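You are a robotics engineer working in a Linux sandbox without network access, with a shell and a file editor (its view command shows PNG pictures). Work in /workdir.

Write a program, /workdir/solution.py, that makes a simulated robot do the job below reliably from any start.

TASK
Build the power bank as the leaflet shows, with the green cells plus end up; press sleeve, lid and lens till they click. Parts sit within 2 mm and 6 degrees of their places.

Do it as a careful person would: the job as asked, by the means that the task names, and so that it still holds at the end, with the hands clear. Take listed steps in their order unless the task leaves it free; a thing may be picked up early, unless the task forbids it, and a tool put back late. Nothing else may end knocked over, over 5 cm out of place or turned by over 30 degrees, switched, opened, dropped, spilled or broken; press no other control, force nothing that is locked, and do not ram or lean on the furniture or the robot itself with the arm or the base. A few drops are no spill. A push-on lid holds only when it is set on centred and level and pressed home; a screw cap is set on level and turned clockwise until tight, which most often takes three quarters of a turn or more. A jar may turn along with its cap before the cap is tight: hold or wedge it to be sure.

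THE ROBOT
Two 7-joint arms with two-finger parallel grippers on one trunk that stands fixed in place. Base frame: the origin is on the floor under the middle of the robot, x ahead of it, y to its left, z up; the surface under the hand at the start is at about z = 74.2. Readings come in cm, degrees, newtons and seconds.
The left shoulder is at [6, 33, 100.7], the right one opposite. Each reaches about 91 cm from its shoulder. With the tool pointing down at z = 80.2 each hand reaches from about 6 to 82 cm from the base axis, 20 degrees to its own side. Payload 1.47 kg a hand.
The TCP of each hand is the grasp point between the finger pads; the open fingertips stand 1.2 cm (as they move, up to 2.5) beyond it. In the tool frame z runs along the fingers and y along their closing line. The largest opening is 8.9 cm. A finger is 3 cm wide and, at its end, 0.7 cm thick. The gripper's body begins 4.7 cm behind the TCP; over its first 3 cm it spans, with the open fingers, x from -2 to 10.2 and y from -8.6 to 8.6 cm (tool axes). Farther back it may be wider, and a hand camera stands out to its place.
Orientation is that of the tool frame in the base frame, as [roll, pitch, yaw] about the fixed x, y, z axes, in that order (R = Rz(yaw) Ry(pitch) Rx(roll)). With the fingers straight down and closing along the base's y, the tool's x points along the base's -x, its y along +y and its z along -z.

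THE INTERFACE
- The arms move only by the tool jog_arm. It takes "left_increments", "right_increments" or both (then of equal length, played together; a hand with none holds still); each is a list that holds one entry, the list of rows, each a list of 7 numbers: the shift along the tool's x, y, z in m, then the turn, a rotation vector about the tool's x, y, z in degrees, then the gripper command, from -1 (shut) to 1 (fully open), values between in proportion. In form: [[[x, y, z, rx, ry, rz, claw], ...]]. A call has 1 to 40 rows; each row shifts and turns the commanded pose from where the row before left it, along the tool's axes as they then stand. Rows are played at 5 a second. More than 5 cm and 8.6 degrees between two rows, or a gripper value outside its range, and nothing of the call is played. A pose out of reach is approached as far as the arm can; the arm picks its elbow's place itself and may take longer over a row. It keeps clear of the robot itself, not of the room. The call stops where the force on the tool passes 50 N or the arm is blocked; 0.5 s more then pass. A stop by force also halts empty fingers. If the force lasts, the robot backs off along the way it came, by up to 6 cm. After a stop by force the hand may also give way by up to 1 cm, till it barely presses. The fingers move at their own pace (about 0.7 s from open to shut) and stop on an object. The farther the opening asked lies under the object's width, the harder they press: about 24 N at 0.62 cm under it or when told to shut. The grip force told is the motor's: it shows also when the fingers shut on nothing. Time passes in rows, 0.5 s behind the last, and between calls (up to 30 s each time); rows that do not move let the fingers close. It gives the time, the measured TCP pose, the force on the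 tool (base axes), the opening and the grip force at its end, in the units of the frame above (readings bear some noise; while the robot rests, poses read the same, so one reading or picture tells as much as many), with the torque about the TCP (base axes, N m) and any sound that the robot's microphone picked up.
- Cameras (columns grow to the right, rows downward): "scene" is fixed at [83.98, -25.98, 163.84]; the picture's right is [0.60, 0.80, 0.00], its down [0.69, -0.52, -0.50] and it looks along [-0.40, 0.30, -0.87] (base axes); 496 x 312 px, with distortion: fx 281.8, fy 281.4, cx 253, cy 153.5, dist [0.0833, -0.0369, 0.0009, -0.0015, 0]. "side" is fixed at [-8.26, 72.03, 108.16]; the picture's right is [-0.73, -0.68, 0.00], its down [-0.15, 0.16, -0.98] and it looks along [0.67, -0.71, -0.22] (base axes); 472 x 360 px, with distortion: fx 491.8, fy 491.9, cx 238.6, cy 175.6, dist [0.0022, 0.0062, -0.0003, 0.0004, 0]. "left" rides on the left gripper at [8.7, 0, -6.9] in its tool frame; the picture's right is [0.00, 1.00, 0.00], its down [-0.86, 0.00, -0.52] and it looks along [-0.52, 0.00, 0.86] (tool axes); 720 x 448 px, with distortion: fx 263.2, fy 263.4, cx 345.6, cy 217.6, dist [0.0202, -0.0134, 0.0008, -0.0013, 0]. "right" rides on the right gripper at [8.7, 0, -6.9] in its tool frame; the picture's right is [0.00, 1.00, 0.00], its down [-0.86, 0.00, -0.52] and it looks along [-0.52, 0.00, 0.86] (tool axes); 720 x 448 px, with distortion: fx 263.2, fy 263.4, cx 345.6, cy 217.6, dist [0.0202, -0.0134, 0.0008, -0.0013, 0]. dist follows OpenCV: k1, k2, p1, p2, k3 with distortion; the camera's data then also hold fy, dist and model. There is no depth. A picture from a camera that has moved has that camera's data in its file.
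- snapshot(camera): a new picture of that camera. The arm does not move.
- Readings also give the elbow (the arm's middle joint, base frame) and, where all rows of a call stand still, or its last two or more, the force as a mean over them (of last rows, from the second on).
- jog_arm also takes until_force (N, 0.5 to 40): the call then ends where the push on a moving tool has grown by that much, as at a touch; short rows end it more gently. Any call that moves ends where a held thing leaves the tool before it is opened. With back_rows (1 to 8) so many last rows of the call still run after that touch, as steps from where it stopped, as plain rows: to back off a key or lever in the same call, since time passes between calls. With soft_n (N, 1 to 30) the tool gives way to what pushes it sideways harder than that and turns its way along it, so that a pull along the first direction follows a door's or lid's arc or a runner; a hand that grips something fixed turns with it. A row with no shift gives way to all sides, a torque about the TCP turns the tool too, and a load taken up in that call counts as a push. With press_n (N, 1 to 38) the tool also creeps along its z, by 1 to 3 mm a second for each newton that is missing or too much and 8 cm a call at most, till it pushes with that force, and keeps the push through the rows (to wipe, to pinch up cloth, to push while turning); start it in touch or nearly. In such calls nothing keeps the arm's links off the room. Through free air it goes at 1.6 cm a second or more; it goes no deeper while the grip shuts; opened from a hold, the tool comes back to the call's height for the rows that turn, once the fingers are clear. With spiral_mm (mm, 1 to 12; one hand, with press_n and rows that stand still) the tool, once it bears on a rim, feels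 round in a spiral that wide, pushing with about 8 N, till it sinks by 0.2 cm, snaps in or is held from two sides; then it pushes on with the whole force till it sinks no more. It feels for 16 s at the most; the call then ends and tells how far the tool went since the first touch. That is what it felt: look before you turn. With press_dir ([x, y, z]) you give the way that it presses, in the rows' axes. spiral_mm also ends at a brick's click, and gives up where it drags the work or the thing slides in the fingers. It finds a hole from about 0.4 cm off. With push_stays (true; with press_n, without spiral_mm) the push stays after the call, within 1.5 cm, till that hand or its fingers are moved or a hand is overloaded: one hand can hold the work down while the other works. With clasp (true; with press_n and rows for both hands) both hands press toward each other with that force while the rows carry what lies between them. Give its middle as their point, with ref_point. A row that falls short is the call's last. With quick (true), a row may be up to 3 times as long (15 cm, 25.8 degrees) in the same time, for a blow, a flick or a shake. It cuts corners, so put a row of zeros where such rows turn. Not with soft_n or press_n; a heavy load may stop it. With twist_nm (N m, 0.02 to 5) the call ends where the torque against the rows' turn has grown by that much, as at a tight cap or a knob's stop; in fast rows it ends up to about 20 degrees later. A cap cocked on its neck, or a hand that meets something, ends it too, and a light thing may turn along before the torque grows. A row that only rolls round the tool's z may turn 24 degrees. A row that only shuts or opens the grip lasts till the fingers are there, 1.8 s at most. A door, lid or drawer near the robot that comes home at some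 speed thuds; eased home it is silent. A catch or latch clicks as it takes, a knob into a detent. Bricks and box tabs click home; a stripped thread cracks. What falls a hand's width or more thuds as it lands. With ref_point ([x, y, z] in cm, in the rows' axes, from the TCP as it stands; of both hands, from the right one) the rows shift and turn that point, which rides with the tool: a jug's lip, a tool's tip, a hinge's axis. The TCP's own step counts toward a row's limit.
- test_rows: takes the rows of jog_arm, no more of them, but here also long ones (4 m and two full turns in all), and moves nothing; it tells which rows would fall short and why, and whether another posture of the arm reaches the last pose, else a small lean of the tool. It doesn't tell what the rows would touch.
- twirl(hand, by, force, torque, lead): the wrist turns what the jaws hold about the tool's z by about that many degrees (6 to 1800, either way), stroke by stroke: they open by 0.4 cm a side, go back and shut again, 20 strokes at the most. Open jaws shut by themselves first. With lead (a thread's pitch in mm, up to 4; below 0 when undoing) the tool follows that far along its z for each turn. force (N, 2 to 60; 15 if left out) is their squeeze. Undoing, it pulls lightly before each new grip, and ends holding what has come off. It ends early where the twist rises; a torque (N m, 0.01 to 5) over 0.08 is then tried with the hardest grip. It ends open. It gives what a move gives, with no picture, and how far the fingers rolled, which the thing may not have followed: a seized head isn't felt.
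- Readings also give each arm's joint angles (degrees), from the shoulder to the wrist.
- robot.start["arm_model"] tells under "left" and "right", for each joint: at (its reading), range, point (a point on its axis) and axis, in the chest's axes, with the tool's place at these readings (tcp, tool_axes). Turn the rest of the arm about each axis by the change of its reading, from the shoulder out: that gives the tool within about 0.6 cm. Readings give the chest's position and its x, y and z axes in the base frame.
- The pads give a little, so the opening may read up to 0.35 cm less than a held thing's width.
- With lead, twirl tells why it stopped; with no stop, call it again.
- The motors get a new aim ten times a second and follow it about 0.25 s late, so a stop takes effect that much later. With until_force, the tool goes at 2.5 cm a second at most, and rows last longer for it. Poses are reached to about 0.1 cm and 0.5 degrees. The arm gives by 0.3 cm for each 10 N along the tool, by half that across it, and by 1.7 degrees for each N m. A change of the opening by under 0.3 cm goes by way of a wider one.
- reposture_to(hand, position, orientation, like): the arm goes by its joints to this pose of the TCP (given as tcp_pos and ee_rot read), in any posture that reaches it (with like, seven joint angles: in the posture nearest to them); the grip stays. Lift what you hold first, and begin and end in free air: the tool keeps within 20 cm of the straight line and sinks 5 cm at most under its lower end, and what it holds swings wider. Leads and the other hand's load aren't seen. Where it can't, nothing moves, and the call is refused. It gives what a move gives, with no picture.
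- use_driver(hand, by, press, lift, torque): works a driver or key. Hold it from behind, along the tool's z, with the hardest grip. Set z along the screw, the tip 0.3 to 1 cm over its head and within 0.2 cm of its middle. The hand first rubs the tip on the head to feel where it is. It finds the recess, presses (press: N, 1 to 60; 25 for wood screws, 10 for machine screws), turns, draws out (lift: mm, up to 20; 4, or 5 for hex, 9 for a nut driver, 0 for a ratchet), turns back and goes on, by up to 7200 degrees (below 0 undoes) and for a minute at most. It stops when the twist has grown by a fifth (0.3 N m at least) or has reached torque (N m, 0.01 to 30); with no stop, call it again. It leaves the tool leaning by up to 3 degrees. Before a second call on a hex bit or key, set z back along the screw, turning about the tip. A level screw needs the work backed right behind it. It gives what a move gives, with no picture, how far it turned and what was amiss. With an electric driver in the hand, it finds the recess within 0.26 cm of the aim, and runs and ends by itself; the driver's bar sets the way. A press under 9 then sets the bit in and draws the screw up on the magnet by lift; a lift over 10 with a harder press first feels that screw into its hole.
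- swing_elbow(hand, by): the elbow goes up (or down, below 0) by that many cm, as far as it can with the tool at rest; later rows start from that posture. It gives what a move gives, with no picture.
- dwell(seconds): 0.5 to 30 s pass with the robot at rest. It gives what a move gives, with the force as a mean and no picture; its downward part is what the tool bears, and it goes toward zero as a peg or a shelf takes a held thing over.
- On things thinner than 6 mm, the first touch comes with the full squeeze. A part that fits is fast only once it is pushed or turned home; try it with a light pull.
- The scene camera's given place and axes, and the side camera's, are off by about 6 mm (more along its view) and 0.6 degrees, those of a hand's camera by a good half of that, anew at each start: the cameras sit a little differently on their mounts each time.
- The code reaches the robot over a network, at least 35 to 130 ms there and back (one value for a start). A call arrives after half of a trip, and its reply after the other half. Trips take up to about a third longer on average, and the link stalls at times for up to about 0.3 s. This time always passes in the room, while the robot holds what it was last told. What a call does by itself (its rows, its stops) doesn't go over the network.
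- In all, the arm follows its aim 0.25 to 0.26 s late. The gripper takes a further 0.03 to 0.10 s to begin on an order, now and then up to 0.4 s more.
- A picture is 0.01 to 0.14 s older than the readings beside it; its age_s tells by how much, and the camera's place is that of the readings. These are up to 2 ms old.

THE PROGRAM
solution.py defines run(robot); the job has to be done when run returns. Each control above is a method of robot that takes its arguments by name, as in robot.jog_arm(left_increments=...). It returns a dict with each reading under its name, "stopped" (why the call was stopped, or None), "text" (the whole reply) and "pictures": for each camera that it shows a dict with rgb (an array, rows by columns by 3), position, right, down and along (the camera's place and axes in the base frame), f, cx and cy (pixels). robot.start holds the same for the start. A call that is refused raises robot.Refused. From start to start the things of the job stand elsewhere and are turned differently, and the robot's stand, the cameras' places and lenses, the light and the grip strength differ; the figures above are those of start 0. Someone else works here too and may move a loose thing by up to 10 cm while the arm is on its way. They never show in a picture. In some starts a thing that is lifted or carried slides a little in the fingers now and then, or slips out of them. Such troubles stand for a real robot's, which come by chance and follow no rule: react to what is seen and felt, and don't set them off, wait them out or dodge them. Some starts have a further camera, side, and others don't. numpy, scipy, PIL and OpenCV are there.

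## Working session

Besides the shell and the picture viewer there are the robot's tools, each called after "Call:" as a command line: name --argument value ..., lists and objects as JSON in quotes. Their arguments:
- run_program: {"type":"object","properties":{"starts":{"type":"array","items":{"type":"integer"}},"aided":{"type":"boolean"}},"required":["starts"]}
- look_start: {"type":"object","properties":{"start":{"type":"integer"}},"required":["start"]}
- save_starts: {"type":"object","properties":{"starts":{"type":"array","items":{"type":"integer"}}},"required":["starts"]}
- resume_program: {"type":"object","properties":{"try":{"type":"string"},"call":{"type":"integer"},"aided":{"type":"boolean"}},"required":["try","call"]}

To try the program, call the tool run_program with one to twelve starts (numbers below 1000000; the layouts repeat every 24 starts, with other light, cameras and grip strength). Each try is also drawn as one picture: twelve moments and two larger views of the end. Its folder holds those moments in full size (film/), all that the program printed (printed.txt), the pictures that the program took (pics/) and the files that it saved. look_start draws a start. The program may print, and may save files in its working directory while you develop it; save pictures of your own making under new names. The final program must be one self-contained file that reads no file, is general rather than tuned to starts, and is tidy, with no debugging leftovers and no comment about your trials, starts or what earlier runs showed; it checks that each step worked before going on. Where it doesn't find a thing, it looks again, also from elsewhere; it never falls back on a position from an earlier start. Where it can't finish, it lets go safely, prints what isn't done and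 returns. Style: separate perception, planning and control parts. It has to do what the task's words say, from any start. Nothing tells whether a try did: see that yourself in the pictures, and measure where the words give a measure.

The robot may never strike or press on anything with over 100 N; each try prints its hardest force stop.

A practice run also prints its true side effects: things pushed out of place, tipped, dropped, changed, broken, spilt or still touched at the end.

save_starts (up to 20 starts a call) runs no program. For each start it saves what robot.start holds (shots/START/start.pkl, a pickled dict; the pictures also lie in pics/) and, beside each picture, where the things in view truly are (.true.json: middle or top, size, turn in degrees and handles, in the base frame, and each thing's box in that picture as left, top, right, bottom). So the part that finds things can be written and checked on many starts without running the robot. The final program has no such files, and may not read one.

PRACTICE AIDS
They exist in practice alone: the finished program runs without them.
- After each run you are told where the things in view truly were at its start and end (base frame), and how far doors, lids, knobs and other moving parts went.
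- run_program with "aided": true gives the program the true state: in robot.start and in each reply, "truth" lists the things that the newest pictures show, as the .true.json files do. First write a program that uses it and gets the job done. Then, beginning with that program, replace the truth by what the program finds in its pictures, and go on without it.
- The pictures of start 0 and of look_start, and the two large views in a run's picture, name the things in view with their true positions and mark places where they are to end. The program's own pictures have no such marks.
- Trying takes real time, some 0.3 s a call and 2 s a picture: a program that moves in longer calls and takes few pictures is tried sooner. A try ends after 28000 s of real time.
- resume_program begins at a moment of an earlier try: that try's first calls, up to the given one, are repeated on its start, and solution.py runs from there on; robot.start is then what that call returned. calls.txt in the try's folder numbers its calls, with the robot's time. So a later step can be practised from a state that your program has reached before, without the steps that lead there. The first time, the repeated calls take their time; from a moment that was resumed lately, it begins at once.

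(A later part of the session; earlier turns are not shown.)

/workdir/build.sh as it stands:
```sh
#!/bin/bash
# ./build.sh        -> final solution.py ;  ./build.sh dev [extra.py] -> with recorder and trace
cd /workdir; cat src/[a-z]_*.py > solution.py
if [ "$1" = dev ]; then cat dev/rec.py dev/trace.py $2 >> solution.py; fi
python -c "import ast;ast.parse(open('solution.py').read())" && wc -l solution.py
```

```bash
cd /workdir && cat src/i_control.py src/j_task.py; cat dev/trace.py dev/rec.py dev/env.py
```

```text
# ======================================================================================
# Control
# ======================================================================================


class Trouble(Exception):
    """Something is not as it should be; the table needs a new look."""


@dataclass
class Load:
    """The part in a hand, its pose in the tool frame, and the width that the grip read."""
    thing: Thing
    grasp: Grasp
    pose: np.ndarray
    width: float

    @property
    def points(self):
        return np.vstack([self.grasp.fingers, place(self.pose, self.thing.shape.cloud[::5])])


class Arm:
    """One arm with its hand and camera. Each call renews its readings and checks its load."""

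    def __init__(self, robot, side):
        self.robot, self.side = robot, side
        self.claw, self.load, self.clicked = 1.0, None, False
        self.mount, self.gain = np.zeros(6), None
        self.read(robot.start)

    def read(self, reply):
        position, angles, joints, self.opening, force = (
            reply[f"{self.side}_{name}"]
            for name in ("tcp_pos", "ee_rot", "joint angles", "gripper_width", "force"))
        self.pose = shift(*position)
        self.pose[:3, :3] = Rotation.from_euler("xyz", angles, degrees=True).as_matrix()
        self.joints, self.force = np.array(joints, float), np.array(force, float)

    @property
    def held(self):
        """Where the part in the hand is."""
        return self.pose @ self.load.pose

    def call(self, control, **arguments):
        """Works one of the robot's controls. Returns whether that was stopped."""
        try:
            reply = getattr(self.robot, control)(**arguments)
        except self.robot.Refused as refusal:
            raise Trouble(f"{control} was refused: {refusal}") from refusal
        self.read(reply)
        self.clicked |= any("heard" in line and ("snap" in line or "click" in line)
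                            for line in reply["text"].splitlines())
        if self.load and self.opening < self.load.width - 0.35:
            lost, self.load = self.load.thing, None
            raise Trouble(f"the {lost.shape.name} has left the fingers")
        return bool(reply["stopped"])

    def jog(self, steps, **options):
        rows = [[*map(float, step[:3] / 100), *map(float, step[3:]), self.claw] for step in steps]
        return any(self.call("jog_arm", **{self.side + "_increments": [rows[k:k + 40]]}, **options)
                   for k in range(0, len(rows), 40))

    def glide(self, goal, stride=3.0, **options):
        """Goes straight to a tool pose in rows of a given length. Returns whether it was stopped."""
        whole = step_of(inverse(self.pose) @ goal)
        count = int(max(np.linalg.norm(whole[:3]) / stride, np.linalg.norm(whole[3:]) / 6)) + 1
        poses = motion(np.linspace(0, 1, count + 1)[:, None] * whole)
        return self.jog([step_of(inverse(a) @ b) for a, b in zip(poses, poses[1:])], **options)

    def go(self, goal, stride=3.0):
        """Goes straight to a tool pose where nothing should be in the way."""
        if self.glide(goal, stride) or np.linalg.norm(self.pose[:3, 3] - goal[:3, 3]) > 1:
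            raise Trouble("the hand did not get where it was sent")

    def level_with(self, goal):
        """A tool pose, moved to the height at which the hand is."""
        return shift(z=self.pose[2, 3] - goal[2, 3]) @ goal

    def align(self, goal, point, tolerance):
        """Brings a point of the tool frame over where it lies in a goal pose, keeping the height."""
        for round_ in range(4):
            miss = (place(goal, point) - place(self.pose, point)) * [1, 1, 0]
            askew = round_ == 0 and angle_between(goal, self.pose) > 0.4
            if not askew and np.linalg.norm(miss) < tolerance:
                return
            self.glide(self.level_with(goal) if askew else shift(*miss) @ self.pose, 1.0)

    def sink(self, depth, stride, touch):
        """Goes down by so much, or until the push has grown by `touch`. Returns whether it has."""
        return depth > 0.02 and self.glide(shift(z=-depth) @ self.pose, stride, until_force=touch)

    def fly(self, goal, joints):
        """Goes by the joints to a tool pose in free air."""
        angles = Rotation.from_matrix(goal[:3, :3]).as_euler("xyz", degrees=True)
        if self.call("reposture_to", hand=self.side, position=goal[:3, 3].tolist(),
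                     orientation=angles.tolist(), like=joints.tolist()):
            raise Trouble("the arm was stopped on its way")

    def open(self, opening):
        self.load, claw = None, float(np.clip(2 * opening / WIDE - 1, -1, 1))
        if claw != self.claw or abs(self.opening - opening) > 0.3:
            self.claw = claw
            self.jog(np.zeros((2, 6)))

    def shut(self):
        self.claw = -1.0
        self.jog(np.zeros((3, 6)))

    def look(self):
        picture = self.robot.snapshot(camera=self.side)["pictures"][self.side]
        view = View(self.side, picture, self.pose, self.opening, self.mount)
        if self.gain is not None:
            view.develop(self.gain)
        return view


class Builder:
    """Carries out the planner's moves, looking before and after each of them."""

    def __init__(self, robot):
        chest = shift(*robot.start["chest position"])
        chest[:3, :3] = np.transpose(robot.start["chest axes"])
        self.arms = {side: Arm(robot, side) for side in SIDES}
        self.scene = Scene()
        self.planner = Planner(self.scene, {side: Kinematics(robot.start["arm_model"][side], chest)
                                            for side in SIDES})

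    # Getting about

    def room(self, arm):
        if self.scene.mat is not None:
            return self.planner.room(arm.load and arm.load.thing)
        return None

    def points(self, arm):
        return arm.load.points if arm.load else finger_points(round(arm.opening, 1))

    def rise(self, arm, stride=3.0):
        """Lifts the hand straight up, clear of all things."""
        room = self.room(arm)
        goal = room.raised(arm.pose, self.points(arm)) if room else arm.pose
        if goal[2, 3] > arm.pose[2, 3] + 0.3:
            arm.glide(goal, stride)

    def travel(self, arm, goal):
        """Takes a hand over the table to a tool pose; the other hand gets out of the way first."""
        for other in self.arms.values():
            park = PARKS[other.side]
            if other is not arm and np.linalg.norm(other.pose[:3, 3] - park[:3, 3]) > 2:
                self.fly(other, park)
        self.fly(arm, goal)

    def fly(self, arm, goal):
        self.rise(arm)
        route = self.planner.route(arm.side, arm.joints, goal, self.room(arm), self.points(arm))
        if not route:
            raise Trouble("a place is out of the arm's reach")
        for joints in route[:-1]:
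            arm.fly(self.planner.arms[arm.side].forward(joints)[0], joints)
        arm.fly(goal, route[-1])

    # Looking

    def tour(self, viewpoints):
        """Pictures from those of the given tool poses that can be reached."""
        views = []
        for side, tool in sorted(viewpoints, key=lambda viewpoint: SIDES[viewpoint[0]]):
            try:
                self.rise(self.arms[side])
                self.arms[side].open(WIDE)
                self.travel(self.arms[side], tool)
                views.append(self.arms[side].look())
            except Trouble as trouble:
                print(f"Leaving out a view: {trouble}.")
        return views

    def survey(self):
        """Looks the table over, and again from near by at what is missing or in doubt."""
        views = self.tour(SURVEY)
        if self.scene.mat is None:
            gains, mounts = balance(views), calibrate(views)
            for side in gains:
                self.arms[side].gain, self.arms[side].mount = gains[side], mounts[side]
        self.scene.read(views)
        spots = [(thing.middle, yaw_of(thing.pose @ ON_END) + np.array([90, -90, 0, 180]))
                 for thing in self.scene.doubtful]
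        if self.scene.missing():
            low, high = self.scene.mat
            spots += [(point, (40, -140)) for point in grid(
                np.linspace(low[0] + 2, high[0], 3), np.linspace(low[1] - 4, high[1] + 8, 5),
                [GROUND]).reshape(-1, 3)]
        if spots:
            self.scene.read(views + self.tour(
                [viewpoint for spot in spots for viewpoint in self.planner.viewpoints(*spot)]))

    def check_around(self, view, point, apart_from=None):
        gone = self.scene.gone(view, point, apart_from)
        if gone:
            raise Trouble(f"the {gone.shape.name} is no longer where it was")

    def find_again(self, thing, views):
        """Measures a loose part anew in some fresh views."""
        views = self.scene.screened(thing, views)
        seen = remeasure(thing, views)
        if seen.quality < 0.45 or refuted(seen, views[-1]):
            raise Trouble(f"the {thing.shape.name} does not show where it should be")
        thing.pose = seen.pose

    def find_in_hand(self, arm, view):
        """Measures how the part lies in the fingers. Returns it as a thing."""
        load = arm.load
        load.pose, quality = seen_in_hand(load.thing.shape, load.pose, view)
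        if quality < 0.35:
            raise Trouble(f"the {load.thing.shape.name} does not show in the fingers as it should")
        return Thing(load.thing.shape, arm.held)

    def find_bank(self, step, views):
        """Measures the part that guides a step, and moves the whole bank with it."""
        guide = self.scene.guide(step)
        views = self.scene.screened(guide, views)
        seen = follow(guide, views)
        if seen.quality < 0.4 or refuted(seen, views[-1]):
            raise Trouble("the bank does not show where it should be")
        self.scene.move_bank(seen.pose @ inverse(guide.pose))

    # Handling

    def take(self, arm, move):
        """Comes down on a part, measuring it on the way, grips it and lifts it."""
        thing, grasp, room = move.thing, move.grasp, self.planner.room(move.thing)
        self.rise(arm)
        arm.open(grasp.opening)
        tool, views = thing.pose @ grasp.tool, []
        if tool[2, 2] > -0.9:
            views = self.tour(itertools.islice(self.planner.viewpoints(
                thing.middle, yaw_of(tool) + np.array([180, 90, -90, 0])), 1))
            arm.open(grasp.opening)
        self.travel(arm, room.raised(tool, grasp.fingers))
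        views.append(arm.look())
        self.check_around(views[0], thing.middle)
        self.find_again(thing, views)
        tool = thing.pose @ grasp.tool
        depth = thing.hull[:, 2].max() + 1.0 - place(tool, grasp.fingers)[:, 2].min()
        arm.align(tool, np.zeros(3), 0.15)
        if arm.sink(arm.pose[2, 3] - tool[2, 3] - depth, 0.5, 5):
            raise Trouble(f"something is in the way to the {thing.shape.name}")
        self.find_again(thing, views + [arm.look()])
        tool = thing.pose @ grasp.tool
        arm.align(tool, fingertip(grasp.width) * Z, 0.05)
        arm.sink(arm.pose[2, 3] - tool[2, 3], 0.25, 4)
        if arm.pose[2, 3] > tool[2, 3] + 0.3:
            raise Trouble(f"the fingers did not get down round the {thing.shape.name}")
        arm.shut()
        if abs(arm.opening - grasp.width + 0.1) > 0.3:
            raise Trouble(f"the fingers did not close on the {thing.shape.name} as they should")
        arm.load = Load(thing, grasp, grasp.squared(inverse(arm.pose) @ thing.pose), arm.opening)
        self.rise(arm, 1.5)

    def let_go(self, arm):
        thing, opening = arm.load.thing, arm.load.grasp.opening
        thing.pose, thing.views = arm.held, []
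        arm.open(opening)
        self.rise(arm, 1.5)

    def set_down(self, arm, goal):
        """Stands the part in the hand on the mat."""
        load = arm.load
        self.travel(arm, self.room(arm).raised(goal @ inverse(load.pose), load.points))
        view = arm.look()
        self.check_around(view.without([self.find_in_hand(arm, view)]), goal[:3, 3], load.thing)
        self.lower_onto_mat(arm, goal)
        self.find_again(load.thing, [arm.look()])

    def lower_onto_mat(self, arm, goal):
        tool = goal @ inverse(arm.load.pose)
        arm.align(tool, arm.load.pose[:3, 3], 0.15)
        if arm.sink(arm.pose[2, 3] - tool[2, 3] - 0.8, 0.5, 5):
            raise Trouble(f"something is in the way of the {arm.load.thing.shape.name}")
        arm.sink(1.6, 0.1, 2.5)
        thing = arm.load.thing
        self.let_go(arm)
        thing.pose = shift(z=GROUND - thing.hull[:, 2].min()) @ thing.pose

    def tool_for(self, arm, step, height):
        """The tool pose that holds the part so high over its seat, turned as little as need be."""
        seats = [self.scene.seat(step) @ turn(Z, spin) for spin in (0, 180)[:1 + (step.shape is CAP)]]
        seat = min(seats, key=lambda pose: angle_between(pose, arm.held))
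        seat = untwisted(seat, arm.held) if step.shape.round else seat
        return shift(z=height) @ seat @ inverse(arm.load.pose)

    def height(self, arm, step):
        return arm.held[2, 3] - self.scene.seat(step)[2, 3]

    def aim(self, arm, step, tool):
        """Measures the bank and the part in the hand from two places, ending close over the bank."""
        self.travel(arm, self.planner.overlook(arm.side, self.room(arm), tool, arm.load.points))
        view = arm.look()
        views = [view.behind([self.find_in_hand(arm, view)])]
        self.find_bank(step, views)
        top = max(thing.hull[:, 2].max() for thing in self.scene.built.values())
        tool = self.tool_for(arm, step, top + 0.9 - self.scene.seat(step)[2, 3])
        arm.go(arm.level_with(tool))
        arm.go(tool, 1.5)
        view = arm.look()
        self.find_bank(step, views + [view.behind([self.find_in_hand(arm, view)])])

    def enter(self, arm, step):
        """Lowers the part into its place. Returns whether it has got there."""
        point = arm.load.pose[:3, 3]
        arm.align(self.tool_for(arm, step, 0), point, 0.05)
        if arm.sink(self.height(arm, step) - step.entry - 0.35, 0.3, 4):
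            return False
        arm.align(self.tool_for(arm, step, 0), point, 0.03)
        arm.clicked = False
        if step.drop:
            arm.sink(self.height(arm, step) - step.drop, 0.1, 3)
            return self.height(arm, step) < step.drop + 0.3
        arm.sink(self.height(arm, step) + 0.4, 0.1 if step.entry < 1 else 0.15, 3)
        if step.clicks and not arm.clicked and self.height(arm, step) < 0.45:
            arm.sink(self.height(arm, step) + 0.8, 0.08, step.force)
        return arm.clicked or not step.clicks and self.height(arm, step) < 0.15

    def build_in(self, arm, move):
        """Takes the part in the hand to its seat, presses it home and checks that it sits there."""
        step, load = move.step, arm.load
        for _ in range(3):
            self.aim(arm, step, move.goal @ inverse(load.pose))
            if self.enter(arm, step):
                break
            arm.glide(shift(z=2) @ arm.pose, 0.5)
            self.rise(arm, 1.5)
        else:
            raise Trouble(f"the {step.shape.name} does not go into its place")
        self.let_go(arm)
        load.thing.pose = shift(z=self.scene.seat(step)[2, 3] - load.thing.pose[2, 3]) @ load.thing.pose
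        self.scene.add(step, load.thing)
        seen = follow(load.thing, self.scene.screened(load.thing, [arm.look()]))
        if seen.quality < 0.4:
            del self.scene.built[step]
            raise Trouble(f"the {step.shape.name} does not show in its place")
        load.thing.pose = seen.pose

    def carry_out(self, move):
        arm = self.arms[move.side]
        tool = move.thing.pose @ move.grasp.tool
        try:
            self.take(arm, move)
        except Trouble:
            self.planner.shunned.append((move.side, tool))
            raise
        if move.step:
            self.build_in(arm, move)
        else:
            self.set_down(arm, move.goal)

    def empty_hands(self):
        """Sets down whatever a hand holds, at a free place, and lifts the hands clear."""
        for arm in self.arms.values():
            if arm.load:
                grasp = replace(arm.load.grasp, tool=inverse(arm.load.pose))
                goal = self.planner.refuge(arm.side, arm.load.thing, grasp, arm.held)
                self.travel(arm, self.room(arm).raised(goal @ inverse(arm.load.pose), arm.load.points))
                self.lower_onto_mat(arm, goal)
            elif arm.claw == -1:
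                arm.open(arm.opening + 0.8)
            self.rise(arm)

    # The job

    def place_foot(self):
        foot = next(thing for thing in self.scene.loose if thing.shape is FOOT)
        move = self.planner.to_site(foot)
        if move:
            self.carry_out(move)
        if tilt_of(foot.pose) > 5:
            raise Trouble("the foot does not stand")
        self.scene.add(STEPS[0], foot)

    def work(self):
        """Does the steps that are still open, in their order."""
        for step in STEPS:
            for _ in range(6):
                if step in self.scene.built:
                    break
                if not any(thing.shape is step.shape for thing in self.scene.loose):
                    raise Trouble(f"the {step.shape.name} is not to be found")
                if step.shape is FOOT:
                    self.place_foot()
                    continue
                move = self.planner.advance(step)
                if move is None:
                    raise Trouble(f"there is no way to take the {step.shape.name}")
                self.carry_out(move)
            if step not in self.scene.built:
                raise Trouble(f"the {step.shape.name} was moved about in vain")

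    def build(self):
        for _ in range(3):
            try:
                self.empty_hands()
                self.survey()
                self.work()
                break
            except Trouble as trouble:
                print(f"Trouble: {trouble}.")
        self.empty_hands()
        for side, arm in self.arms.items():
            self.fly(arm, PARKS[side])
        left = [step.shape.name for step in STEPS if step not in self.scene.built]
        print("Not built in: " + ", ".join(left) + "." if left else "The power bank is built.")


def run(robot):
    Builder(robot).build()


# ---- dev trace ----
import time as _t, traceback as _tb
np.set_printoptions(precision=2, suppress=True, linewidth=200)
_log=[None]; _R=[None]; _t0=_t.time()
def T(*a):
    if _log[0] is None: _log[0]=open('trace.txt','w')
    print('#%d'%(_R[0].n if _R[0] else 0),*a,file=_log[0],flush=True)
_KEY={'foot':'foot','green cell':'green cell','cap':'cap','board':'board','sleeve':'sleeve','lid':'lid','lens':'lens','cells':'green cell'}
def _terr(shape,pose):
    tr=_R[0].truth
    if not tr or shape.name not in _KEY or shape is CELL_PACK: return ''
    c=place(pose,shape.middle); C=[t for t in tr if _KEY[shape.name] in t['name']]
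    if not C: return 'notruth'
    t=min(C,key=lambda t:np.linalg.norm(c-t['centre'])); ey=wrap(yaw_of(pose)-t['yaw'])
    if shape is CAP: ey=wrap(2*ey)/2
    return 'err%s y%.1f t%.1f/%d'%(c-t['centre'],0 if shape.round else ey,tilt_of(pose),t['tilt'])
def _desc(P): return '(%.1f,%.1f,%.1f y%.0f t%.0f)'%(P[0,3],P[1,3],P[2,3],wrap(yaw_of(P)+180),180-tilt_of(P))
def _wrap(owner,name,after=None,before=None):
    f=getattr(owner,name) if owner else globals()[name]
    def g(*a,**k):
        if before: before(*a,**k)
        r=f(*a,**k)
        if after: after(r,*a,**k)
        return r
    setattr(owner,name,g) if owner else globals().__setitem__(name,g)
_wrap(Builder,'carry_out',before=lambda s,m:T('MOVE',m.thing.shape.name,m.side,_desc(m.thing.pose@m.grasp.tool),'>' if m.step else '~',_desc(m.goal@m.grasp.tool),'c%.1f o%.1f cpu%.0f wall%.0f'%(m.cost,m.grasp.opening,_t.process_time(),_t.time()-_t0)))
_wrap(Scene,'read',after=lambda r,s,v:T('READ',len(v),'missing',[m.name for m in s.missing()],'built',len(s.built),'doubt',[m.shape.name for m in s.doubtful],' '.join('%s%.2f'%(t.shape.name[-4:],t.quality) for t in s.loose)))
_wrap(None,'remeasure',after=lambda r,t,v:T('  remeasure q%.2f'%r.quality,'d',r.middle-t.middle,_terr(t.shape,r.pose)))
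_wrap(None,'seen_in_hand',after=lambda r,s,e,v:T('  inhand q%.2f'%r[1],'d',r[0][:3,3]-e[:3,3],step_of(r[0]@inverse(e))[3:],_terr(s,v.tool@r[0])))
_inrem=[0]
_wrap(None,'follow',after=lambda r,t,v,*a:T('  follow',t.shape.name,'q%.2f'%r.quality,'d',r.middle-t.middle,'%.1f'%wrap(yaw_of(r.pose)-yaw_of(t.pose)),_terr(t.shape,r.pose)) if not any(f.name in('remeasure','read') for f in _tb.extract_stack()) else None)
_wrap(Arm,'shut',after=lambda r,s:T('  shut',s.opening))
_wrap(Arm,'align',after=lambda r,s,g,p,t:T('  align miss',(place(g,p)-place(s.pose,p))[:2],'ang %.2f'%angle_between(g,s.pose)) if t<0.1 else None)
_wrap(Arm,'sink',before=lambda s,*a:setattr(s,'_z',s.pose.copy()),after=lambda r,s,d,st,t:T('  sink %.2f went %.2f'%(d,s._z[2,3]-s.pose[2,3]),'lat',(s.pose@(s.load.pose if s.load else np.eye(4))-s._z@(s.load.pose if s.load else np.eye(4)))[:2,3],'F',s.force,'STOP' if r else '','click' if s.clicked else ''))
_wrap(Builder,'enter',after=lambda r,s,a,st:T('  ENTER',r,'h %.2f'%s.height(a,st)))
_wrap(Trouble,'__init__',before=lambda s,*a:T('TROUBLE',*a))
_run=run
def run(robot):
    _R[0]=robot=Recorder(robot)
    try: _run(robot)
    finally: T('END cpu%.0f wall%.0f'%(_t.process_time(),_t.time()-_t0))

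import pickle as _pk
class Recorder:
    def __init__(s, robot):
        s._r=robot; s.Refused=robot.Refused; s.start=robot.start; s._f=open('log.pkl','wb'); s.n=0; s.truth=robot.start.get('truth'); s._put('start',{},robot.start)
    def _put(s,name,k,r):
        if isinstance(r,dict):
            r=dict(r); r['pictures']={c:{**p,'rgb':cv2.imencode('.png',p['rgb'],[cv2.IMWRITE_PNG_COMPRESSION,1])[1]} for c,p in r.get('pictures',{}).items()}
        _pk.dump((name,k,r),s._f); s._f.flush()
    def __getattr__(s,name):
        def call(**k):
            s.n+=1
            try: r=getattr(s._r,name)(**k)
            except s.Refused as e:
                s._put(name,k,str(e)); raise
            if r.get('truth'): s.truth=r['truth']
            s._put(name,k,r); return r
        return call
import sys,time,pickle,glob; sys.path.insert(0,'dev')
from logs import *
exec(''.join(open(f).read() for f in sorted(glob.glob("src/[a-z]_*.py"))))
np.set_printoptions(precision=2,suppress=True,linewidth=170)
SH={'cell rack':RACK,'board':BOARD,'foot':FOOT,'sleeve':SLEEVE,'cap':CAP,'lid':LID,'lens':LENS,'green cell':CELL}
def tool_of(r,c):
    T=shift(*r[c+'_tcp_pos']); T[:3,:3]=Rotation.from_euler('xyz',r[c+'_ee_rot'],degrees=True).as_matrix(); return T
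def views(s):
    CAL=pickle.load(open('dev/cal.pkl','rb'))
    sh=shots(rundir(s)); V=[View(c,p,tool_of(r,c),r[c+'_gripper_width'],m) for (c,p,r,t),m in zip(sh,CAL[s])]
    g=balance(V[:20])
    for v in V[20:]: v.develop(g[v.side])
    return V,truth(sh)
def crop(v,P,half,n=200):
    d=unit(P-v.eye); a=unit(np.cross(d,Z+1e-3*X)); b=np.cross(d,a); st=np.linspace(-half,half,n); g=grid(st,st)
    return sample(v.rgb,v.project(P+g[...,1:]*a+g[...,:1]*b),cv2.INTER_CUBIC)
def overlay(v,shape,pose,n=360,half=None):
    c=v.project(place(pose,shape.middle)); r=(half or shape.radius*1.15)*v.focal[0]/max(((place(pose,shape.middle)-v.eye)@v.pose[:3,2]),1)*1.1
    k=n/(2*r); st=(np.arange(n)-n/2)/k; g=grid(st,st)[...,::-1]+c
    im=np.clip(sample(np.float32(v.rgb),g,cv2.INTER_CUBIC)*v.gain*1.15,0,255); im[~v.sees(g)]*=[1,.6,.6]; im=np.ascontiguousarray(np.uint8(im))
    O=Outline(shape,pose,v); pts=O.points; nr,off,w,cl=O.measure(pose,2); px=v.project(place(pose,pts))
    for p,a,o,ww in zip(px,nr,off,w):
        q=(p-c)*k+n/2; cv2.circle(im,(int(round(q[0])),int(round(q[1]))),1,(255,0,255) if ww>0.2 else (0,0,255),-1)
    return np.ascontiguousarray(im[::-1,::-1])
def err(shape,pose,T):
    c=place(pose,shape.middle); key=[k for k in SH if SH[k] is shape][0]
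    C=[t for t in T if key in t['name']]
    if not C: return None
    t=min(C,key=lambda t:np.linalg.norm(c-t['centre']))
    return t,c-t['centre'],0 if shape.round else wrap(yaw_of(pose)-t['yaw']),tilt_of(pose)-t['tilt']
def runviews(run,want=None):
    """views by call number, with truth"""
    L=load(run,False); last=L[0][2]; raw={}
    for i,(n,k,r) in enumerate(L):
        if not isinstance(r,dict): continue
        if n=='snapshot': raw[i]=(k['camera'],r['pictures'][k['camera']],last,r.get('truth'))
        elif 'left_tcp_pos' in r: last=r
    def mk(i,m=(0,)*6):
        c,p,r,t=raw[i]; p=dict(p); p['rgb']=cv2.imdecode(p['rgb'],1); v=View(c,p,tool_of(r,c),r[c+'_gripper_width'],m); v.truth=t; return v
    import os
    if not os.path.exists(run+'/cal.pkl'):
        V=[mk(i) for i in list(raw)[:20]]; pickle.dump((balance(V),calibrate(V)),open(run+'/cal.pkl','wb'))
    g,m=pickle.load(open(run+'/cal.pkl','rb')); out={}
    for i in want or raw:
        out[i]=mk(i,m[raw[i][0]]); out[i].develop(g[raw[i][0]])
    return out
```

```bash
cd /workdir && ls runs | tail -30; cat runs/016_start0/trace.txt | tail -130; cat dev/logs.py dev/txt.py
```

```text
009_start0
010_start0
011_start0
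012_start0
013_start0
013_start1
013_start10
013_start11
013_start2
013_start3
013_start4
013_start5
013_start6
013_start7
013_start8
013_start9
014_start12
014_start13
014_start14
014_start15
014_start16
014_start17
014_start18
014_start19
014_start20
014_start21
014_start22
014_start23
015_start0
016_start0
#234   sink 1.57 went 1.09 lat [ 0.04 -0.04] F [ 0.  -0.2  0.2] STOP 
#234   ENTER True h 0.08
#237   follow cap q0.95 d [-0.03  0.03  0.03] 0.1 err[ 0.08 -0.03 -0.04] y-0.2 t1.0/0
#237 MOVE board right (52.4,-21.1,77.4 y-118 t0) > (37.6,5.8,85.0 y-90 t1) c0.9 o1.6 cpu46 wall300
#241   remeasure q0.90 d [ 0.03 -0.05 -0.01] err[-0.07 -0.02  0.01] y0.1 t0.1/0
#242   sink 8.62 went 8.66 lat [ 0.09 -0.03] F [ 0.3 -0.4  0.4]  
#243   remeasure q0.83 d [ 0.01 -0.01 -0.01] err[-0.06 -0.02  0.  ] y0.1 t0.2/0
#246   align miss [-0.   -0.05] ang 0.17
#247   sink 1.56 went 1.42 lat [ 0.08 -0.11] F [-3.8 -4.9 13.4]  
#248   shut 0.67
#251   inhand q0.77 d [ 0.06 -0.03  0.02] [ 0.13 -0.15  0.19] err[-0.05 -0.06 -0.11] y-0.5 t0.9/1
#251   follow cap q0.98 d [-0.03  0.01 -0.02] -0.1 err[ 0.05 -0.01 -0.05] y-0.3 t0.8/0
#254   inhand q0.73 d [-0.01 -0.02  0.  ] [ 0.08 -0.03 -0.02] err[-0.03 -0.08 -0.11] y0.0 t0.8/1
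#254   follow cap q0.96 d [-0.   -0.   -0.01] 0.1 err[ 0.05 -0.01 -0.06] y-0.2 t0.7/0
#258   align miss [-0.04  0.06] ang 0.32
#259   sink 0.55 went 0.53 lat [0.01 0.03] F [ 0.  -0.3  0.2]  
#263   align miss [ 0.03 -0.04] ang 0.32
#264   sink 1.04 went 0.63 lat [ 0.02 -0.  ] F [-0.6  0.3  0.7] STOP 
#264   ENTER True h 0.01
#267   follow board q0.90 d [-0.01 -0.   -0.01] 0.1 err[ 0.02 -0.08  0.01] y0.1 t0.5/0
#267 MOVE sleeve right (36.9,-12.3,81.2 y-7 t0) > (38.6,5.8,82.0 y-90 t1) c0.9 o6.8 cpu47 wall325
#270   remeasure q0.89 d [-0.    0.    0.02] err[-0.07  0.1   0.08] y-0.0 t0.1/0
#271   sink 3.12 went 3.12 lat [0.06 0.02] F [ 0.  -0.5 -0.2]  
#272   remeasure q0.90 d [0.   0.   0.01] err[-0.07  0.1   0.09] y0.0 t0.2/0
#274   align miss [-0.01  0.05] ang 0.15
#275   sink 3.90 went 3.90 lat [0.06 0.01] F [-1.2 -0.1  0. ]  
#276   shut 5.41
#279   inhand q0.98 d [-0.05 -0.04 -0.  ] [-0.1   0.05 -0.42] err[-0.01 -0.01  0.04] y0.4 t0.9/1
#279   follow cap q0.98 d [-0.06  0.07  0.01] -0.1 err[-0.02  0.05 -0.05] y-0.4 t0.7/0
#282   inhand q0.99 d [ 0.   -0.02  0.  ] [ 0.    0.01 -0.07] err[-0.04  0.06  0.01] y0.6 t0.4/0
#282   follow cap q0.96 d [0. 0. 0.] 0.0 err[-0.02  0.06 -0.04] y-0.4 t0.7/0
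#282   align miss [-0.02 -0.03] ang 0.39
#283   sink 1.58 went 1.56 lat [ 0.02 -0.03] F [ 1.3  0.  -1.2]  
#287   align miss [-0.03 -0.01] ang 0.39
#288   sink 7.87 went 4.70 lat [-0.06 -0.02] F [ 0.  -1.   0.8] STOP 
#288   ENTER False h 2.77
#292   inhand q0.99 d [ 0.02 -0.    0.02] [ 0.03 -0.06  0.07] err[-0.08 -0.01  0.08] y0.5 t0.8/1
#292   follow cap q0.97 d [0.04 0.03 0.  ] -0.5 err[-0.07 -0.01 -0.04] y0.2 t0.7/0
#295   inhand q0.98 d [-0.01  0.03 -0.02] [-0.06  0.12 -0.09] err[-0.05 -0.    0.03] y0.1 t0.8/1
#295   follow cap q0.97 d [-0.   -0.    0.01] 0.0 err[-0.07 -0.02 -0.04] y0.2 t0.7/0
#297   align miss [-0.03  0.02] ang 0.28
#298   sink 1.59 went 1.57 lat [-0.    0.01] F [ 0.4 -0.1 -0.3]  
#302   align miss [ 0.04 -0.05] ang 0.32
#303   sink 7.83 went 4.67 lat [-0.03 -0.03] F [ 0.  -0.8  0. ] STOP 
#303   ENTER False h 2.76
#307   inhand q0.96 d [-0.01  0.01 -0.01] [ 0.13 -0.02  0.59] err[ 0.01 -0.02  0.01] y-0.1 t0.4/0
#307   follow cap q0.97 d [ 0.02 -0.02  0.01] -0.5 err[-0.06 -0.04 -0.03] y-0.3 t0.6/0
#310   inhand q0.99 d [-0.01 -0.03  0.04] [ 0.01 -0.05 -0.52] err[-0.06  0.02 -0.01] y0.4 t0.6/1
#310   follow cap q0.97 d [-0.  0.  0.] 0.0 err[-0.06 -0.03 -0.03] y-0.2 t0.6/0
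#311   align miss [-0.01 -0.04] ang 0.32
#312   sink 1.48 went 1.48 lat [-0.01 -0.01] F [-0.1  0.3 -0.7]  
#312   align miss [-0.   -0.03] ang 0.32
#313   sink 7.80 went 4.70 lat [-0.11 -0.03] F [-0.3 -0.5  0. ] STOP 
#313   ENTER False h 2.70
#315 TROUBLE the sleeve does not go into its place
#317   sink 11.08 went 11.00 lat [ 0.08 -0.09] F [-0.4  0.2 -0.5]  
#318   sink 1.60 went 0.85 lat [0.01 0.03] F [0.1 0.2 0.8] STOP 
#363 READ 20 missing [] built 9 doubt [] eeve0.94 lid0.95 lens0.88
#363 MOVE sleeve right (53.7,-14.3,81.2 y-92 t0) > (38.6,5.9,82.0 y-91 t1) c0.9 o6.8 cpu67 wall448
#367   remeasure q0.99 d [-0.02 -0.    0.  ] err[-0.03  0.    0.07] y0.2 t0.0/0
#368   sink 3.25 went 3.19 lat [ 0.01 -0.04] F [ 0.4 -0.3  0.6]  
#369   remeasure q0.99 d [-0.01 -0.01 -0.01] err[-0.03 -0.01  0.07] y0.2 t0.2/0
#369   align miss [-0.04 -0.01] ang 0.10
#370   sink 3.94 went 4.01 lat [-0.03  0.04] F [ 0.   0.3 -0.2]  
#371   shut 5.41
#374   inhand q0.98 d [-0.01 -0.03 -0.03] [-0.07 -0.07  0.14] err[-0.03  0.01  0.05] y-0.4 t1.0/1
#374   follow cap q0.98 d [ 0.02  0.01 -0.01] -0.2 err[-0.04 -0.04 -0.  ] y-0.2 t0.7/0
#377   inhand q0.98 d [ 0.05 -0.03  0.02] [-0.02  0.02 -0.61] err[-0.01  0.07  0.07] y0.5 t0.6/1
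#377   follow cap q0.96 d [-0.    0.01 -0.02] 0.0 err[-0.04 -0.03 -0.02] y-0.2 t0.7/0
#381   align miss [-0.01  0.07] ang 0.12
#382   sink 1.62 went 1.68 lat [0.05 0.03] F [ 0.1  0.5 -1.3]  
#386   align miss [ 0.02 -0.03] ang 0.15
#387   sink 7.73 went 4.57 lat [-0.07 -0.07] F [0.4 0.  0.1] STOP 
#387   ENTER False h 2.76
#391   inhand q0.98 d [-0.07  0.01 -0.02] [ 0.06 -0.06  0.62] err[-0.07  0.01  0.01] y0.2 t1.1/1
#391   follow cap q0.98 d [-0.07 -0.1  -0.01] 0.6 err[-0.02 -0.03 -0.04] y-0.6 t0.7/0
#394   inhand q0.96 d [0.04 0.03 0.02] [-0.01 -0.    0.18] err[-0.05 -0.01  0.04] y-0.7 t0.5/0
#394   follow cap q0.95 d [-0.    0.01 -0.02] 0.0 err[-0.02 -0.02 -0.05] y-0.6 t0.7/0
#394   align miss [-0.   -0.04] ang 0.19
#395   sink 1.61 went 1.69 lat [-0.06  0.04] F [-0.1 -0.2 -0.7]  
#399   align miss [0.02 0.04] ang 0.19
#400   sink 7.68 went 4.46 lat [-0.03 -0.  ] F [ 0.3 -0.6 -0.3] STOP 
#400   ENTER False h 2.82
#404   inhand q0.98 d [-0.01 -0.01  0.01] [ 0.04  0.05 -0.05] err[-0.01 -0.    0.03] y-0.1 t0.9/1
#404   follow cap q0.99 d [-0.02 -0.01 -0.01] 0.4 err[-0.04 -0.03 -0.06] y-0.2 t0.6/0
#407   inhand q0.98 d [-0.01 -0.03 -0.02] [-0.08 -0.1  -0.65] err[-0.05  0.03 -0.02] y0.8 t0.5/0
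#407   follow cap q0.97 d [-0.   -0.   -0.01] -0.0 err[-0.04 -0.03 -0.07] y-0.2 t0.6/0
#409   align miss [-0.04 -0.  ] ang 0.37
#410   sink 1.62 went 1.49 lat [0.01 0.03] F [ 0.3 -0.2 -0.7]  
#414   align miss [-0.01  0.09] ang 0.29
#416   sink 7.86 went 7.28 lat [-0.06  0.04] F [-0.9  0.6  0.8] STOP 
#417   sink 0.98 went 0.11 lat [0.07 0.03] F [-0.2 -0.8  1.5] STOP click
#417   ENTER True h 0.07
#420   follow sleeve q0.85 d [-0.01  0.    0.05] -0.4 err[-0.08  0.03 -0.04] y0.2 t0.3/0
#420 MOVE lid right (65.3,-19.3,76.7 y-100 t0) > (38.6,5.7,85.0 y-91 t0) c0.9 o6.8 cpu69 wall527
#423   remeasure q0.95 d [ 0.01  0.01 -0.01] err[-0.06  0.03 -0.03] y-0.5 t0.2/0
#426   sink 9.91 went 10.03 lat [-0.06  0.07] F [1.1 0.2 0.6]  click
#427   remeasure q0.98 d [-0.01 -0.05  0.01] err[-0.07 -0.02 -0.02] y-0.4 t0.0/0
#428   align miss [-0.03 -0.03] ang 0.10
#429   sink 1.56 went 1.57 lat [ 0.05 -0.01] F [-0.9  0.4 -0.3]  click
#430   shut 5.44
#433   inhand q0.77 d [ 0.03 -0.07 -0.  ] [-0.04 -0.36 -0.04] err[-0.01 -0.02 -0.05] y0.3 t0.7/1
#433   follow sleeve q0.72 d [-0.05  0.05  0.02] -0.0 err[-0.13  0.08 -0.02] y0.2 t0.2/0
#436   inhand q0.81 d [0.01 0.04 0.01] [0.18 0.03 0.35] err[-0.05 -0.04 -0.  ] y-0.2 t0.3/0
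#436   follow sleeve q0.78 d [0.   0.02 0.01] -0.0 err[-0.13  0.1  -0.01] y0.2 t0.3/0
#440   align miss [-0.06 -0.04] ang 0.34
#441   sink 0.49 went 0.53 lat [-0.13 -0.01] F [-0.5 -0.2  0.3]  click
#445   align miss [-0.04  0.02] ang 0.34
#446   sink 1.43 went 0.93 lat [-0.02  0.04] F [-0.6 -1.6  0.6] STOP 
#447   sink 0.90 went 0.20 lat [ 0.07 -0.01] F [-2.5 -5.7 17.5]  click
#447   ENTER True h -0.10
#450   follow lid q0.95 d [ 0.01 -0.03 -0.01] 0.1 err[-0.02 -0.03  0.03] y-0.6 t0.2/0
#450 MOVE lens left (51.3,-4.2,77.4 y-160 t0) > (39.4,5.8,86.0 y-1 t0) c0.6 o3.7 cpu70 wall552
#455   remeasure q0.88 d [ 0.05 -0.03  0.  ] err[0.01 0.01 0.02] y0.0 t0.1/0
#456   sink 9.81 went 9.87 lat [-0.02  0.03] F [-0.7 -0.3  0.6]  
#457   remeasure q0.96 d [-0.02 -0.    0.  ] err[-0.01  0.    0.02] y0.0 t0.1/0
#458   align miss [-0.01  0.02] ang 0.33
#459   sink 1.69 went 1.65 lat [0.06 0.04] F [-0.1  0.3  0.8]  
#460   shut 2.32
#463   inhand q0.75 d [-0.08  0.03 -0.01] [ 0.05 -0.16 -0.  ] err[ 0.05  0.04 -0.06] y0.0 t0.2/0
#463   follow lid q0.97 d [ 0.04  0.09 -0.06] 0.0 err[ 0.02  0.06 -0.03] y-0.5 t0.3/0
#466   inhand q0.74 d [-0.02 -0.01 -0.01] [ 0.01 -0.08 -0.  ] err[0.1  0.04 0.01] y0.0 t0.4/1
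#466   follow lid q0.92 d [ 0.01 -0.02  0.02] 0.0 err[ 0.03  0.04 -0.01] y-0.5 t0.8/0
#470   align miss [0.02 0.06] ang 0.44
#471   sink 0.58 went 0.61 lat [0.   0.01] F [ 0.1 -0.3  0.2]  
#475   align miss [-0.04 -0.04] ang 0.44
#476   sink 1.33 went 0.89 lat [ 0.03 -0.07] F [-0.1 -0.1 -0.1] STOP click
#476   ENTER True h 0.05
#479   follow lens q0.98 d [-0.06  0.02  0.  ] -0.0 err[ 0.03  0.02 -0.1 ] y0.0 t0.1/0
#481 END cpu72 wall577
import pickle,cv2,numpy as np
def load(run,decode=True):
    out=[]
    with open(run+'/log.pkl','rb') as f:
        while True:
            try: n,k,r=pickle.load(f)
            except EOFError: break
            if decode and isinstance(r,dict):
                for p in r.get('pictures',{}).values(): p['rgb']=cv2.imdecode(p['rgb'],1)
            out.append((n,k,r))
    return out
import glob
def rundir(s): return ('runs/013_start%d' if s<12 else 'runs/014_start%d')%s
def shots(run):
    """list of (cam,picture,readings,truth)"""
    L=load(run); out=[]; last=L[0][2]
    for n,k,r in L[1:]:
        if not isinstance(r,dict): continue
        if n=='snapshot':
            c=k['camera']; out.append((c,r['pictures'][c],r if c+'_tcp_pos' in r else last,r.get('truth')))
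        else: last=r
    return out
def truth(sh):
    T={}
    for s in sh:
        for t in s[3] or []: T[(t['name'],round(t['centre'][0]*2),round(t['centre'][1]*2))]=t
    return list(T.values())
def montage(ims,path,n,size=None):
    if size: ims=[cv2.resize(i,size,interpolation=cv2.INTER_AREA if size[0]<ims[0].shape[1] else cv2.INTER_CUBIC) for i in ims]
    ims=list(ims)+[ims[0]*0]*(-len(ims)%n)
    cv2.imwrite(path,np.vstack([np.hstack(ims[i:i+n]) for i in range(0,len(ims),n)])[:,:,::-1])
import sys; sys.path.insert(0,'dev')
from logs import *
L=load(sys.argv[1],False)
for i in range(int(sys.argv[2]),min(int(sys.argv[3])+1,len(L))):
    n,k,r=L[i]
    if not isinstance(r,dict): print(i,n,r); continue
    h='left' if 'left_increments' in k or k.get('hand')=='left' or k.get('camera')=='left' else 'right'
    ex=[l[:150] for l in r['text'].split('\n') if not l.startswith(('left_','right_','chest','clock','truth','hardest','stops so')) and 'joints allow' not in l]
    tr=[(t['centre'],t['yaw'],t['tilt']) for t in r.get('truth') or [] if len(sys.argv)>4 and sys.argv[4] in t['name']]
    print(i,n,h[0],r.get('clock'),r.get(h+'_tcp_pos'),r.get(h+'_ee_rot'),r.get(h+'_force'),r.get(h+'_gripper_width'),{a:b for a,b in k.items() if a in('until_force','press_n','spiral_mm')},ex if n!='snapshot' else '',tr or '')
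```

```bash
cd /workdir && python dev/txt.py runs/016_start0 286 289 foot; cat > /tmp/exp.py <<'EOF'
import numpy as np
def show(tag,r):
    print(tag, r['right_tcp_pos'], r['right_ee_rot'], r['right_force'], r['right_moment'], r['stopped'])
    print('   ', [l[:300] for l in r['text'].split('\n') if not l.startswith(('left_','right_','chest','truth'))])
    print('   ', [(t['name'],t['centre'],t['yaw'],t['tilt']) for t in r.get('truth') or [] if t['name'] in('foot','cap','sleeve')])
def run(robot):
    show('start',robot.start)
    r=robot.jog_arm(right_increments=[[[0,0,0,0,0,0,-1]]*3],press_n=8,spiral_mm=2)
    show('spiral',r)
    r=robot.jog_arm(right_increments=[[[0,0,0,0,0,0,-1]]*2])
    show('rest',r)
EOF
cp /tmp/exp.py solution.py
```

```text
286 jog_arm r 584.8 [38.64, 5.71, 89.37] [179.7, -0.2, 89.1] [-0.7, -0.3, -0.3] 5.41 {} [] [([38.6, 5.8, 76.0], -90.0, 0)]
287 jog_arm r 585.6 [38.71, 5.8, 89.47] [179.7, -0.3, 89.1] [-0.4, -0.3, -0.2] 5.41 {} [] [([38.6, 5.8, 76.0], -90.0, 0)]
288 jog_arm r 592.9 [38.66, 5.79, 84.77] [179.8, -0.2, 89.1] [0.0, -1.0, 0.8] 5.41 {'until_force': 3} ["stopped in row 33 (right hand): the force on the tool changed by as much as was asked; the commanded pose now lies on the row's line, as far along as "] [([38.6, 5.8, 76.0], -90.0, 0)]
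289 jog_arm r 594.2 [38.71, 5.87, 86.8] [179.7, -0.2, 89.1] [-0.6, 0.5, -0.2] 5.41 {} [] [([38.6, 5.8, 76.0], -90.0, 0)]
```

Call:
resume_program --try "016_start0" --call 354 --aided true

```text
start 0: the program ran to its end; ended at 598 s after 2 calls; force stops 0; side effects: pb sleeve is still touched; picture: runs/017_start0/film.png
truly, at the start (base frame, cm): power bank foot middle [38.9, 12.3, 76.0], turned 82.0 degrees; green cell middle [60.4, 30.2, 77.4], turned -48.0 degrees; green cell middle [38.8, 28.2, 77.4], turned 45.0 degrees; green cell middle [40.8, -4.2, 77.4], turned -129.0 degrees; green cell middle [58.9, 26.4, 77.4], turned 90.0 degrees; green cell middle [66.0, 18.5, 77.4], turned -149.0 degrees; green cell middle [56.7, -14.2, 77.4], turned -176.0 degrees; yellow contact cap middle [61.3, 9.6, 74.9], turned 73.0 degrees; green charger board middle [53.4, -21.6, 74.8], turned -118.0 degrees; blue sleeve middle [37.0, -12.4, 78.0], turned -7.0 degrees; white top lid middle [65.4, -19.3, 74.7], turned -100.0 degrees; orange torch lens middle [51.3, -4.2, 74.9], turned -53.0 degrees; rusty cell middle [49.1, 18.1, 77.9], turned -90.0 degrees; rusty cell middle [53.9, 22.9, 77.9], turned -90.0 degrees; cell rack middle [51.5, 20.5, 75.3], turned -90.0 degrees; cross screwdriver middle [49.5, 40.0, 75.5], turned 0.0 degrees
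truly, at the end (base frame, cm): power bank foot middle [38.6, 5.8, 76.0], turned -90.0 degrees; green cell middle [37.6, 3.6, 78.2], turned 106.0 degrees; green cell middle [39.7, 5.8, 78.2], turned -165.0 degrees; green cell middle [39.8, 8.0, 78.2], turned 17.0 degrees; green cell middle [37.6, 8.1, 78.2], turned -141.0 degrees; green cell middle [37.6, 5.8, 78.2], turned -13.0 degrees; green cell middle [39.8, 3.7, 78.2], turned -11.0 degrees; yellow contact cap middle [38.6, 5.8, 81.4], turned -90.0 degrees; green charger board middle [38.6, 5.8, 82.4], turned -89.0 degrees; blue sleeve middle [38.6, 5.8, 78.9], turned -90.0 degrees; white top lid middle [65.4, -19.3, 74.7], turned -100.0 degrees; orange torch lens middle [51.3, -4.2, 74.9], turned -53.0 degrees; rusty cell middle [49.1, 18.1, 77.9], turned -90.0 degrees; cell rack middle [51.5, 20.5, 75.3], turned -90.0 degrees; rusty cell middle [53.9, 22.9, 77.9], turned -90.0 degrees; cross screwdriver middle [49.5, 40.0, 75.5], turned 0.0 degrees
start [38.65, 5.8, 84.75] [179.8, -0.2, 89.1] [-1.5, -0.1, 0.7] [-0.06, 0.06, 0.03] stopped in row 33 (right hand): the force on the tool changed by as much as was asked; the commanded pose now lies on the row's line, as far along as the tool got
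    ['clock: 592.9', "right joints allow a turn about the tool's z of: [220.0, -170.0]", "stopped in row 33 (right hand): the force on the tool changed by as much as was asked; the commanded pose now lies on the row's line, as far along as the tool got"]
    []
spiral [38.67, 5.82, 82.07] [-180.0, 0.1, 89.9] [-0.5, -1.3, 0.9] [0.02, -0.08, -0.01] stopped in row 3 (right hand): it sank and bears again, or is held from two sides; the commanded pose is now the measured one
    ['clock: 596.7', "right joints allow a turn about the tool's z of: [250.0, -170.0]", 'the right tool went since the first touch: [-0.04, -0.05, -2.68]', 'heard: snap', 'stopped in row 3 (right hand): it sank and bears again, or is held from two sides; the commanded pose is now the measured one']
    []
rest [38.67, 5.82, 82.07] [-180.0, 0.0, 89.9] [-0.2, 0.1, -0.4] [0.06, -0.02, 0.04] None
    ['clock: 597.7', "right joints allow a turn about the tool's z of: [250.0, -170.0]"]
    []
```

```bash
cd /workdir && ./build.sh dev >/dev/null; grep -n "inhand\|MOVE" runs/016_start0/trace.txt | head -24; grep -n "inhand\|MOVE" runs/015_start0/trace.txt | head; ls runs/016_start0 runs/015_start0; cat dev/par.sh
```

```text
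2:#42 MOVE foot left (34.3,19.3,78.4 y83 t0) ~ (38.7,5.7,78.4 y-90 t0) c0.0 o6.1 cpu34 wall112
9:#53   inhand q0.95 d [-0.06  0.03  0.04] [ 0.22 -0.18  0.03] err[-0.01 -0.06 -0.03] y-0.2 t0.4/0
13:#59 MOVE green cell left (40.7,-4.1,81.9 y-149 t0) > (39.9,8.1,84.2 y0 t0) c0.6 o3.1 cpu36 wall140
20:#74   inhand q0.58 d [-0.27  0.02  0.18] [-0.    0.02 -0.01] err[ 0.3   0.01 -0.3 ] y0.0 t0.5/1
22:#77   inhand q0.60 d [ 0.12  0.05 -0.01] [-0.23  0.51  0.  ] err[ 0.19  0.05 -0.26] y0.0 t0.5/0
30:#88 MOVE green cell left (38.8,28.2,81.9 y-160 t0) > (39.7,6.0,84.2 y0 t1) c0.0 o3.1 cpu37 wall162
37:#101   inhand q0.56 d [-0.08 -0.04 -0.  ] [ 0.38 -0.01  0.01] err[ 0.15  0.02 -0.06] y0.0 t1.5/2
39:#104   inhand q0.58 d [ 0.01 -0.01  0.  ] [0.19 0.01 0.01] err[ 0.06  0.02 -0.05] y0.0 t1.7/2
47:#114 MOVE green cell right (56.6,-14.2,81.9 y-157 t0) > (39.6,3.8,84.3 y1 t1) c0.6 o3.1 cpu39 wall182
54:#125   inhand q0.63 d [0.11 0.02 0.02] [ 0.12 -0.15  0.  ] err[-0.02 -0.   -0.05] y0.0 t1.7/1
56:#128   inhand q0.58 d [ 0.05 -0.04  0.01] [ 0.14 -0.02  0.01] err[-0.06  0.06  0.  ] y0.0 t2.0/2
64:#138 MOVE green cell left (58.9,26.4,81.9 y-140 t0) > (37.1,8.0,84.2 y1 t2) c0.0 o3.1 cpu40 wall205
71:#149   inhand q0.52 d [-0.07  0.    0.01] [ 0.09 -0.26 -0.  ] err[ 0.04  0.05 -0.06] y0.0 t2.6/2
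73:#152   inhand q0.48 d [ 0.04 -0.02  0.  ] [0.15 0.13 0.  ] err[ 0.05 -0.   -0.07] y0.0 t1.6/1
81:#162 MOVE green cell left (66.0,18.5,81.9 y-143 t0) > (37.3,5.9,84.2 y1 t2) c0.0 o3.1 cpu41 wall228
88:#172   inhand q0.54 d [-0.19  0.01  0.18] [ 0.15  0.26 -0.  ] err[ 0.22 -0.   -0.21] y0.0 t1.6/2
90:#175   inhand q0.45 d [0.13 0.03 0.  ] [-0.    0.19  0.  ] err[ 0.09  0.   -0.16] y0.0 t2.0/2
98:#182 MOVE green cell left (60.4,30.2,81.9 y-153 t0) > (37.3,3.7,84.2 y1 t2) c0.0 o3.1 cpu43 wall247
105:#191   inhand q0.52 d [-0.11  0.04  0.11] [-0.15  0.14 -0.01] err[ 0.13 -0.03 -0.15] y0.0 t1.7/2
107:#194   inhand q0.55 d [0.58 0.02 0.26] [ 0.    7.01 -0.  ] err[-0.    0.01 -0.46] y0.0 t5.1/2
114:#206   inhand q0.71 d [-0.36  0.01 -0.44] [-0.09  4.46  0.06] err[0.62 0.01 0.08] y0.0 t2.8/9
116:#209   inhand q0.54 d [-0.24 -0.03  0.38] [ 0.06 -6.71 -0.03] err[ 0.53  0.05 -0.3 ] y0.0 t8.9/14
124:#215 MOVE cap left (61.3,9.6,76.6 y73 t0) > (38.4,5.8,83.1 y-89 t2) c0.2 o6.1 cpu45 wall278
131:#227   inhand q0.99 d [ 0.02  0.05 -0.02] [ 0.03 -0.58  0.01] err[ 0.06 -0.01  0.05] y0.1 t1.8/2
3:#51 MOVE foot left (38.9,12.3,78.4 y81 t0) ~ (38.7,6.7,78.4 y-90 t0) c0.0 o6.1 cpu61 wall130
runs/015_start0:
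calls.txt
film
film.png
log.pkl
pics
printed.txt
solution.py
trace.txt

runs/016_start0:
cal.pkl
calls.txt
film
film.png
log.pkl
pics
printed.txt
solution.py
trace.txt
#!/bin/bash
export OMP_NUM_THREADS=1 OPENBLAS_NUM_THREADS=1
(python $1 a 0 1 2 3 4 5 6 7 8 9 10 11 > /tmp/a.txt 2>&1 & python $1 b 12 13 14 15 16 17 18 19 20 21 22 23 >/tmp/b.txt 2>&1; wait); cat /tmp/a.txt /tmp/b.txt
```

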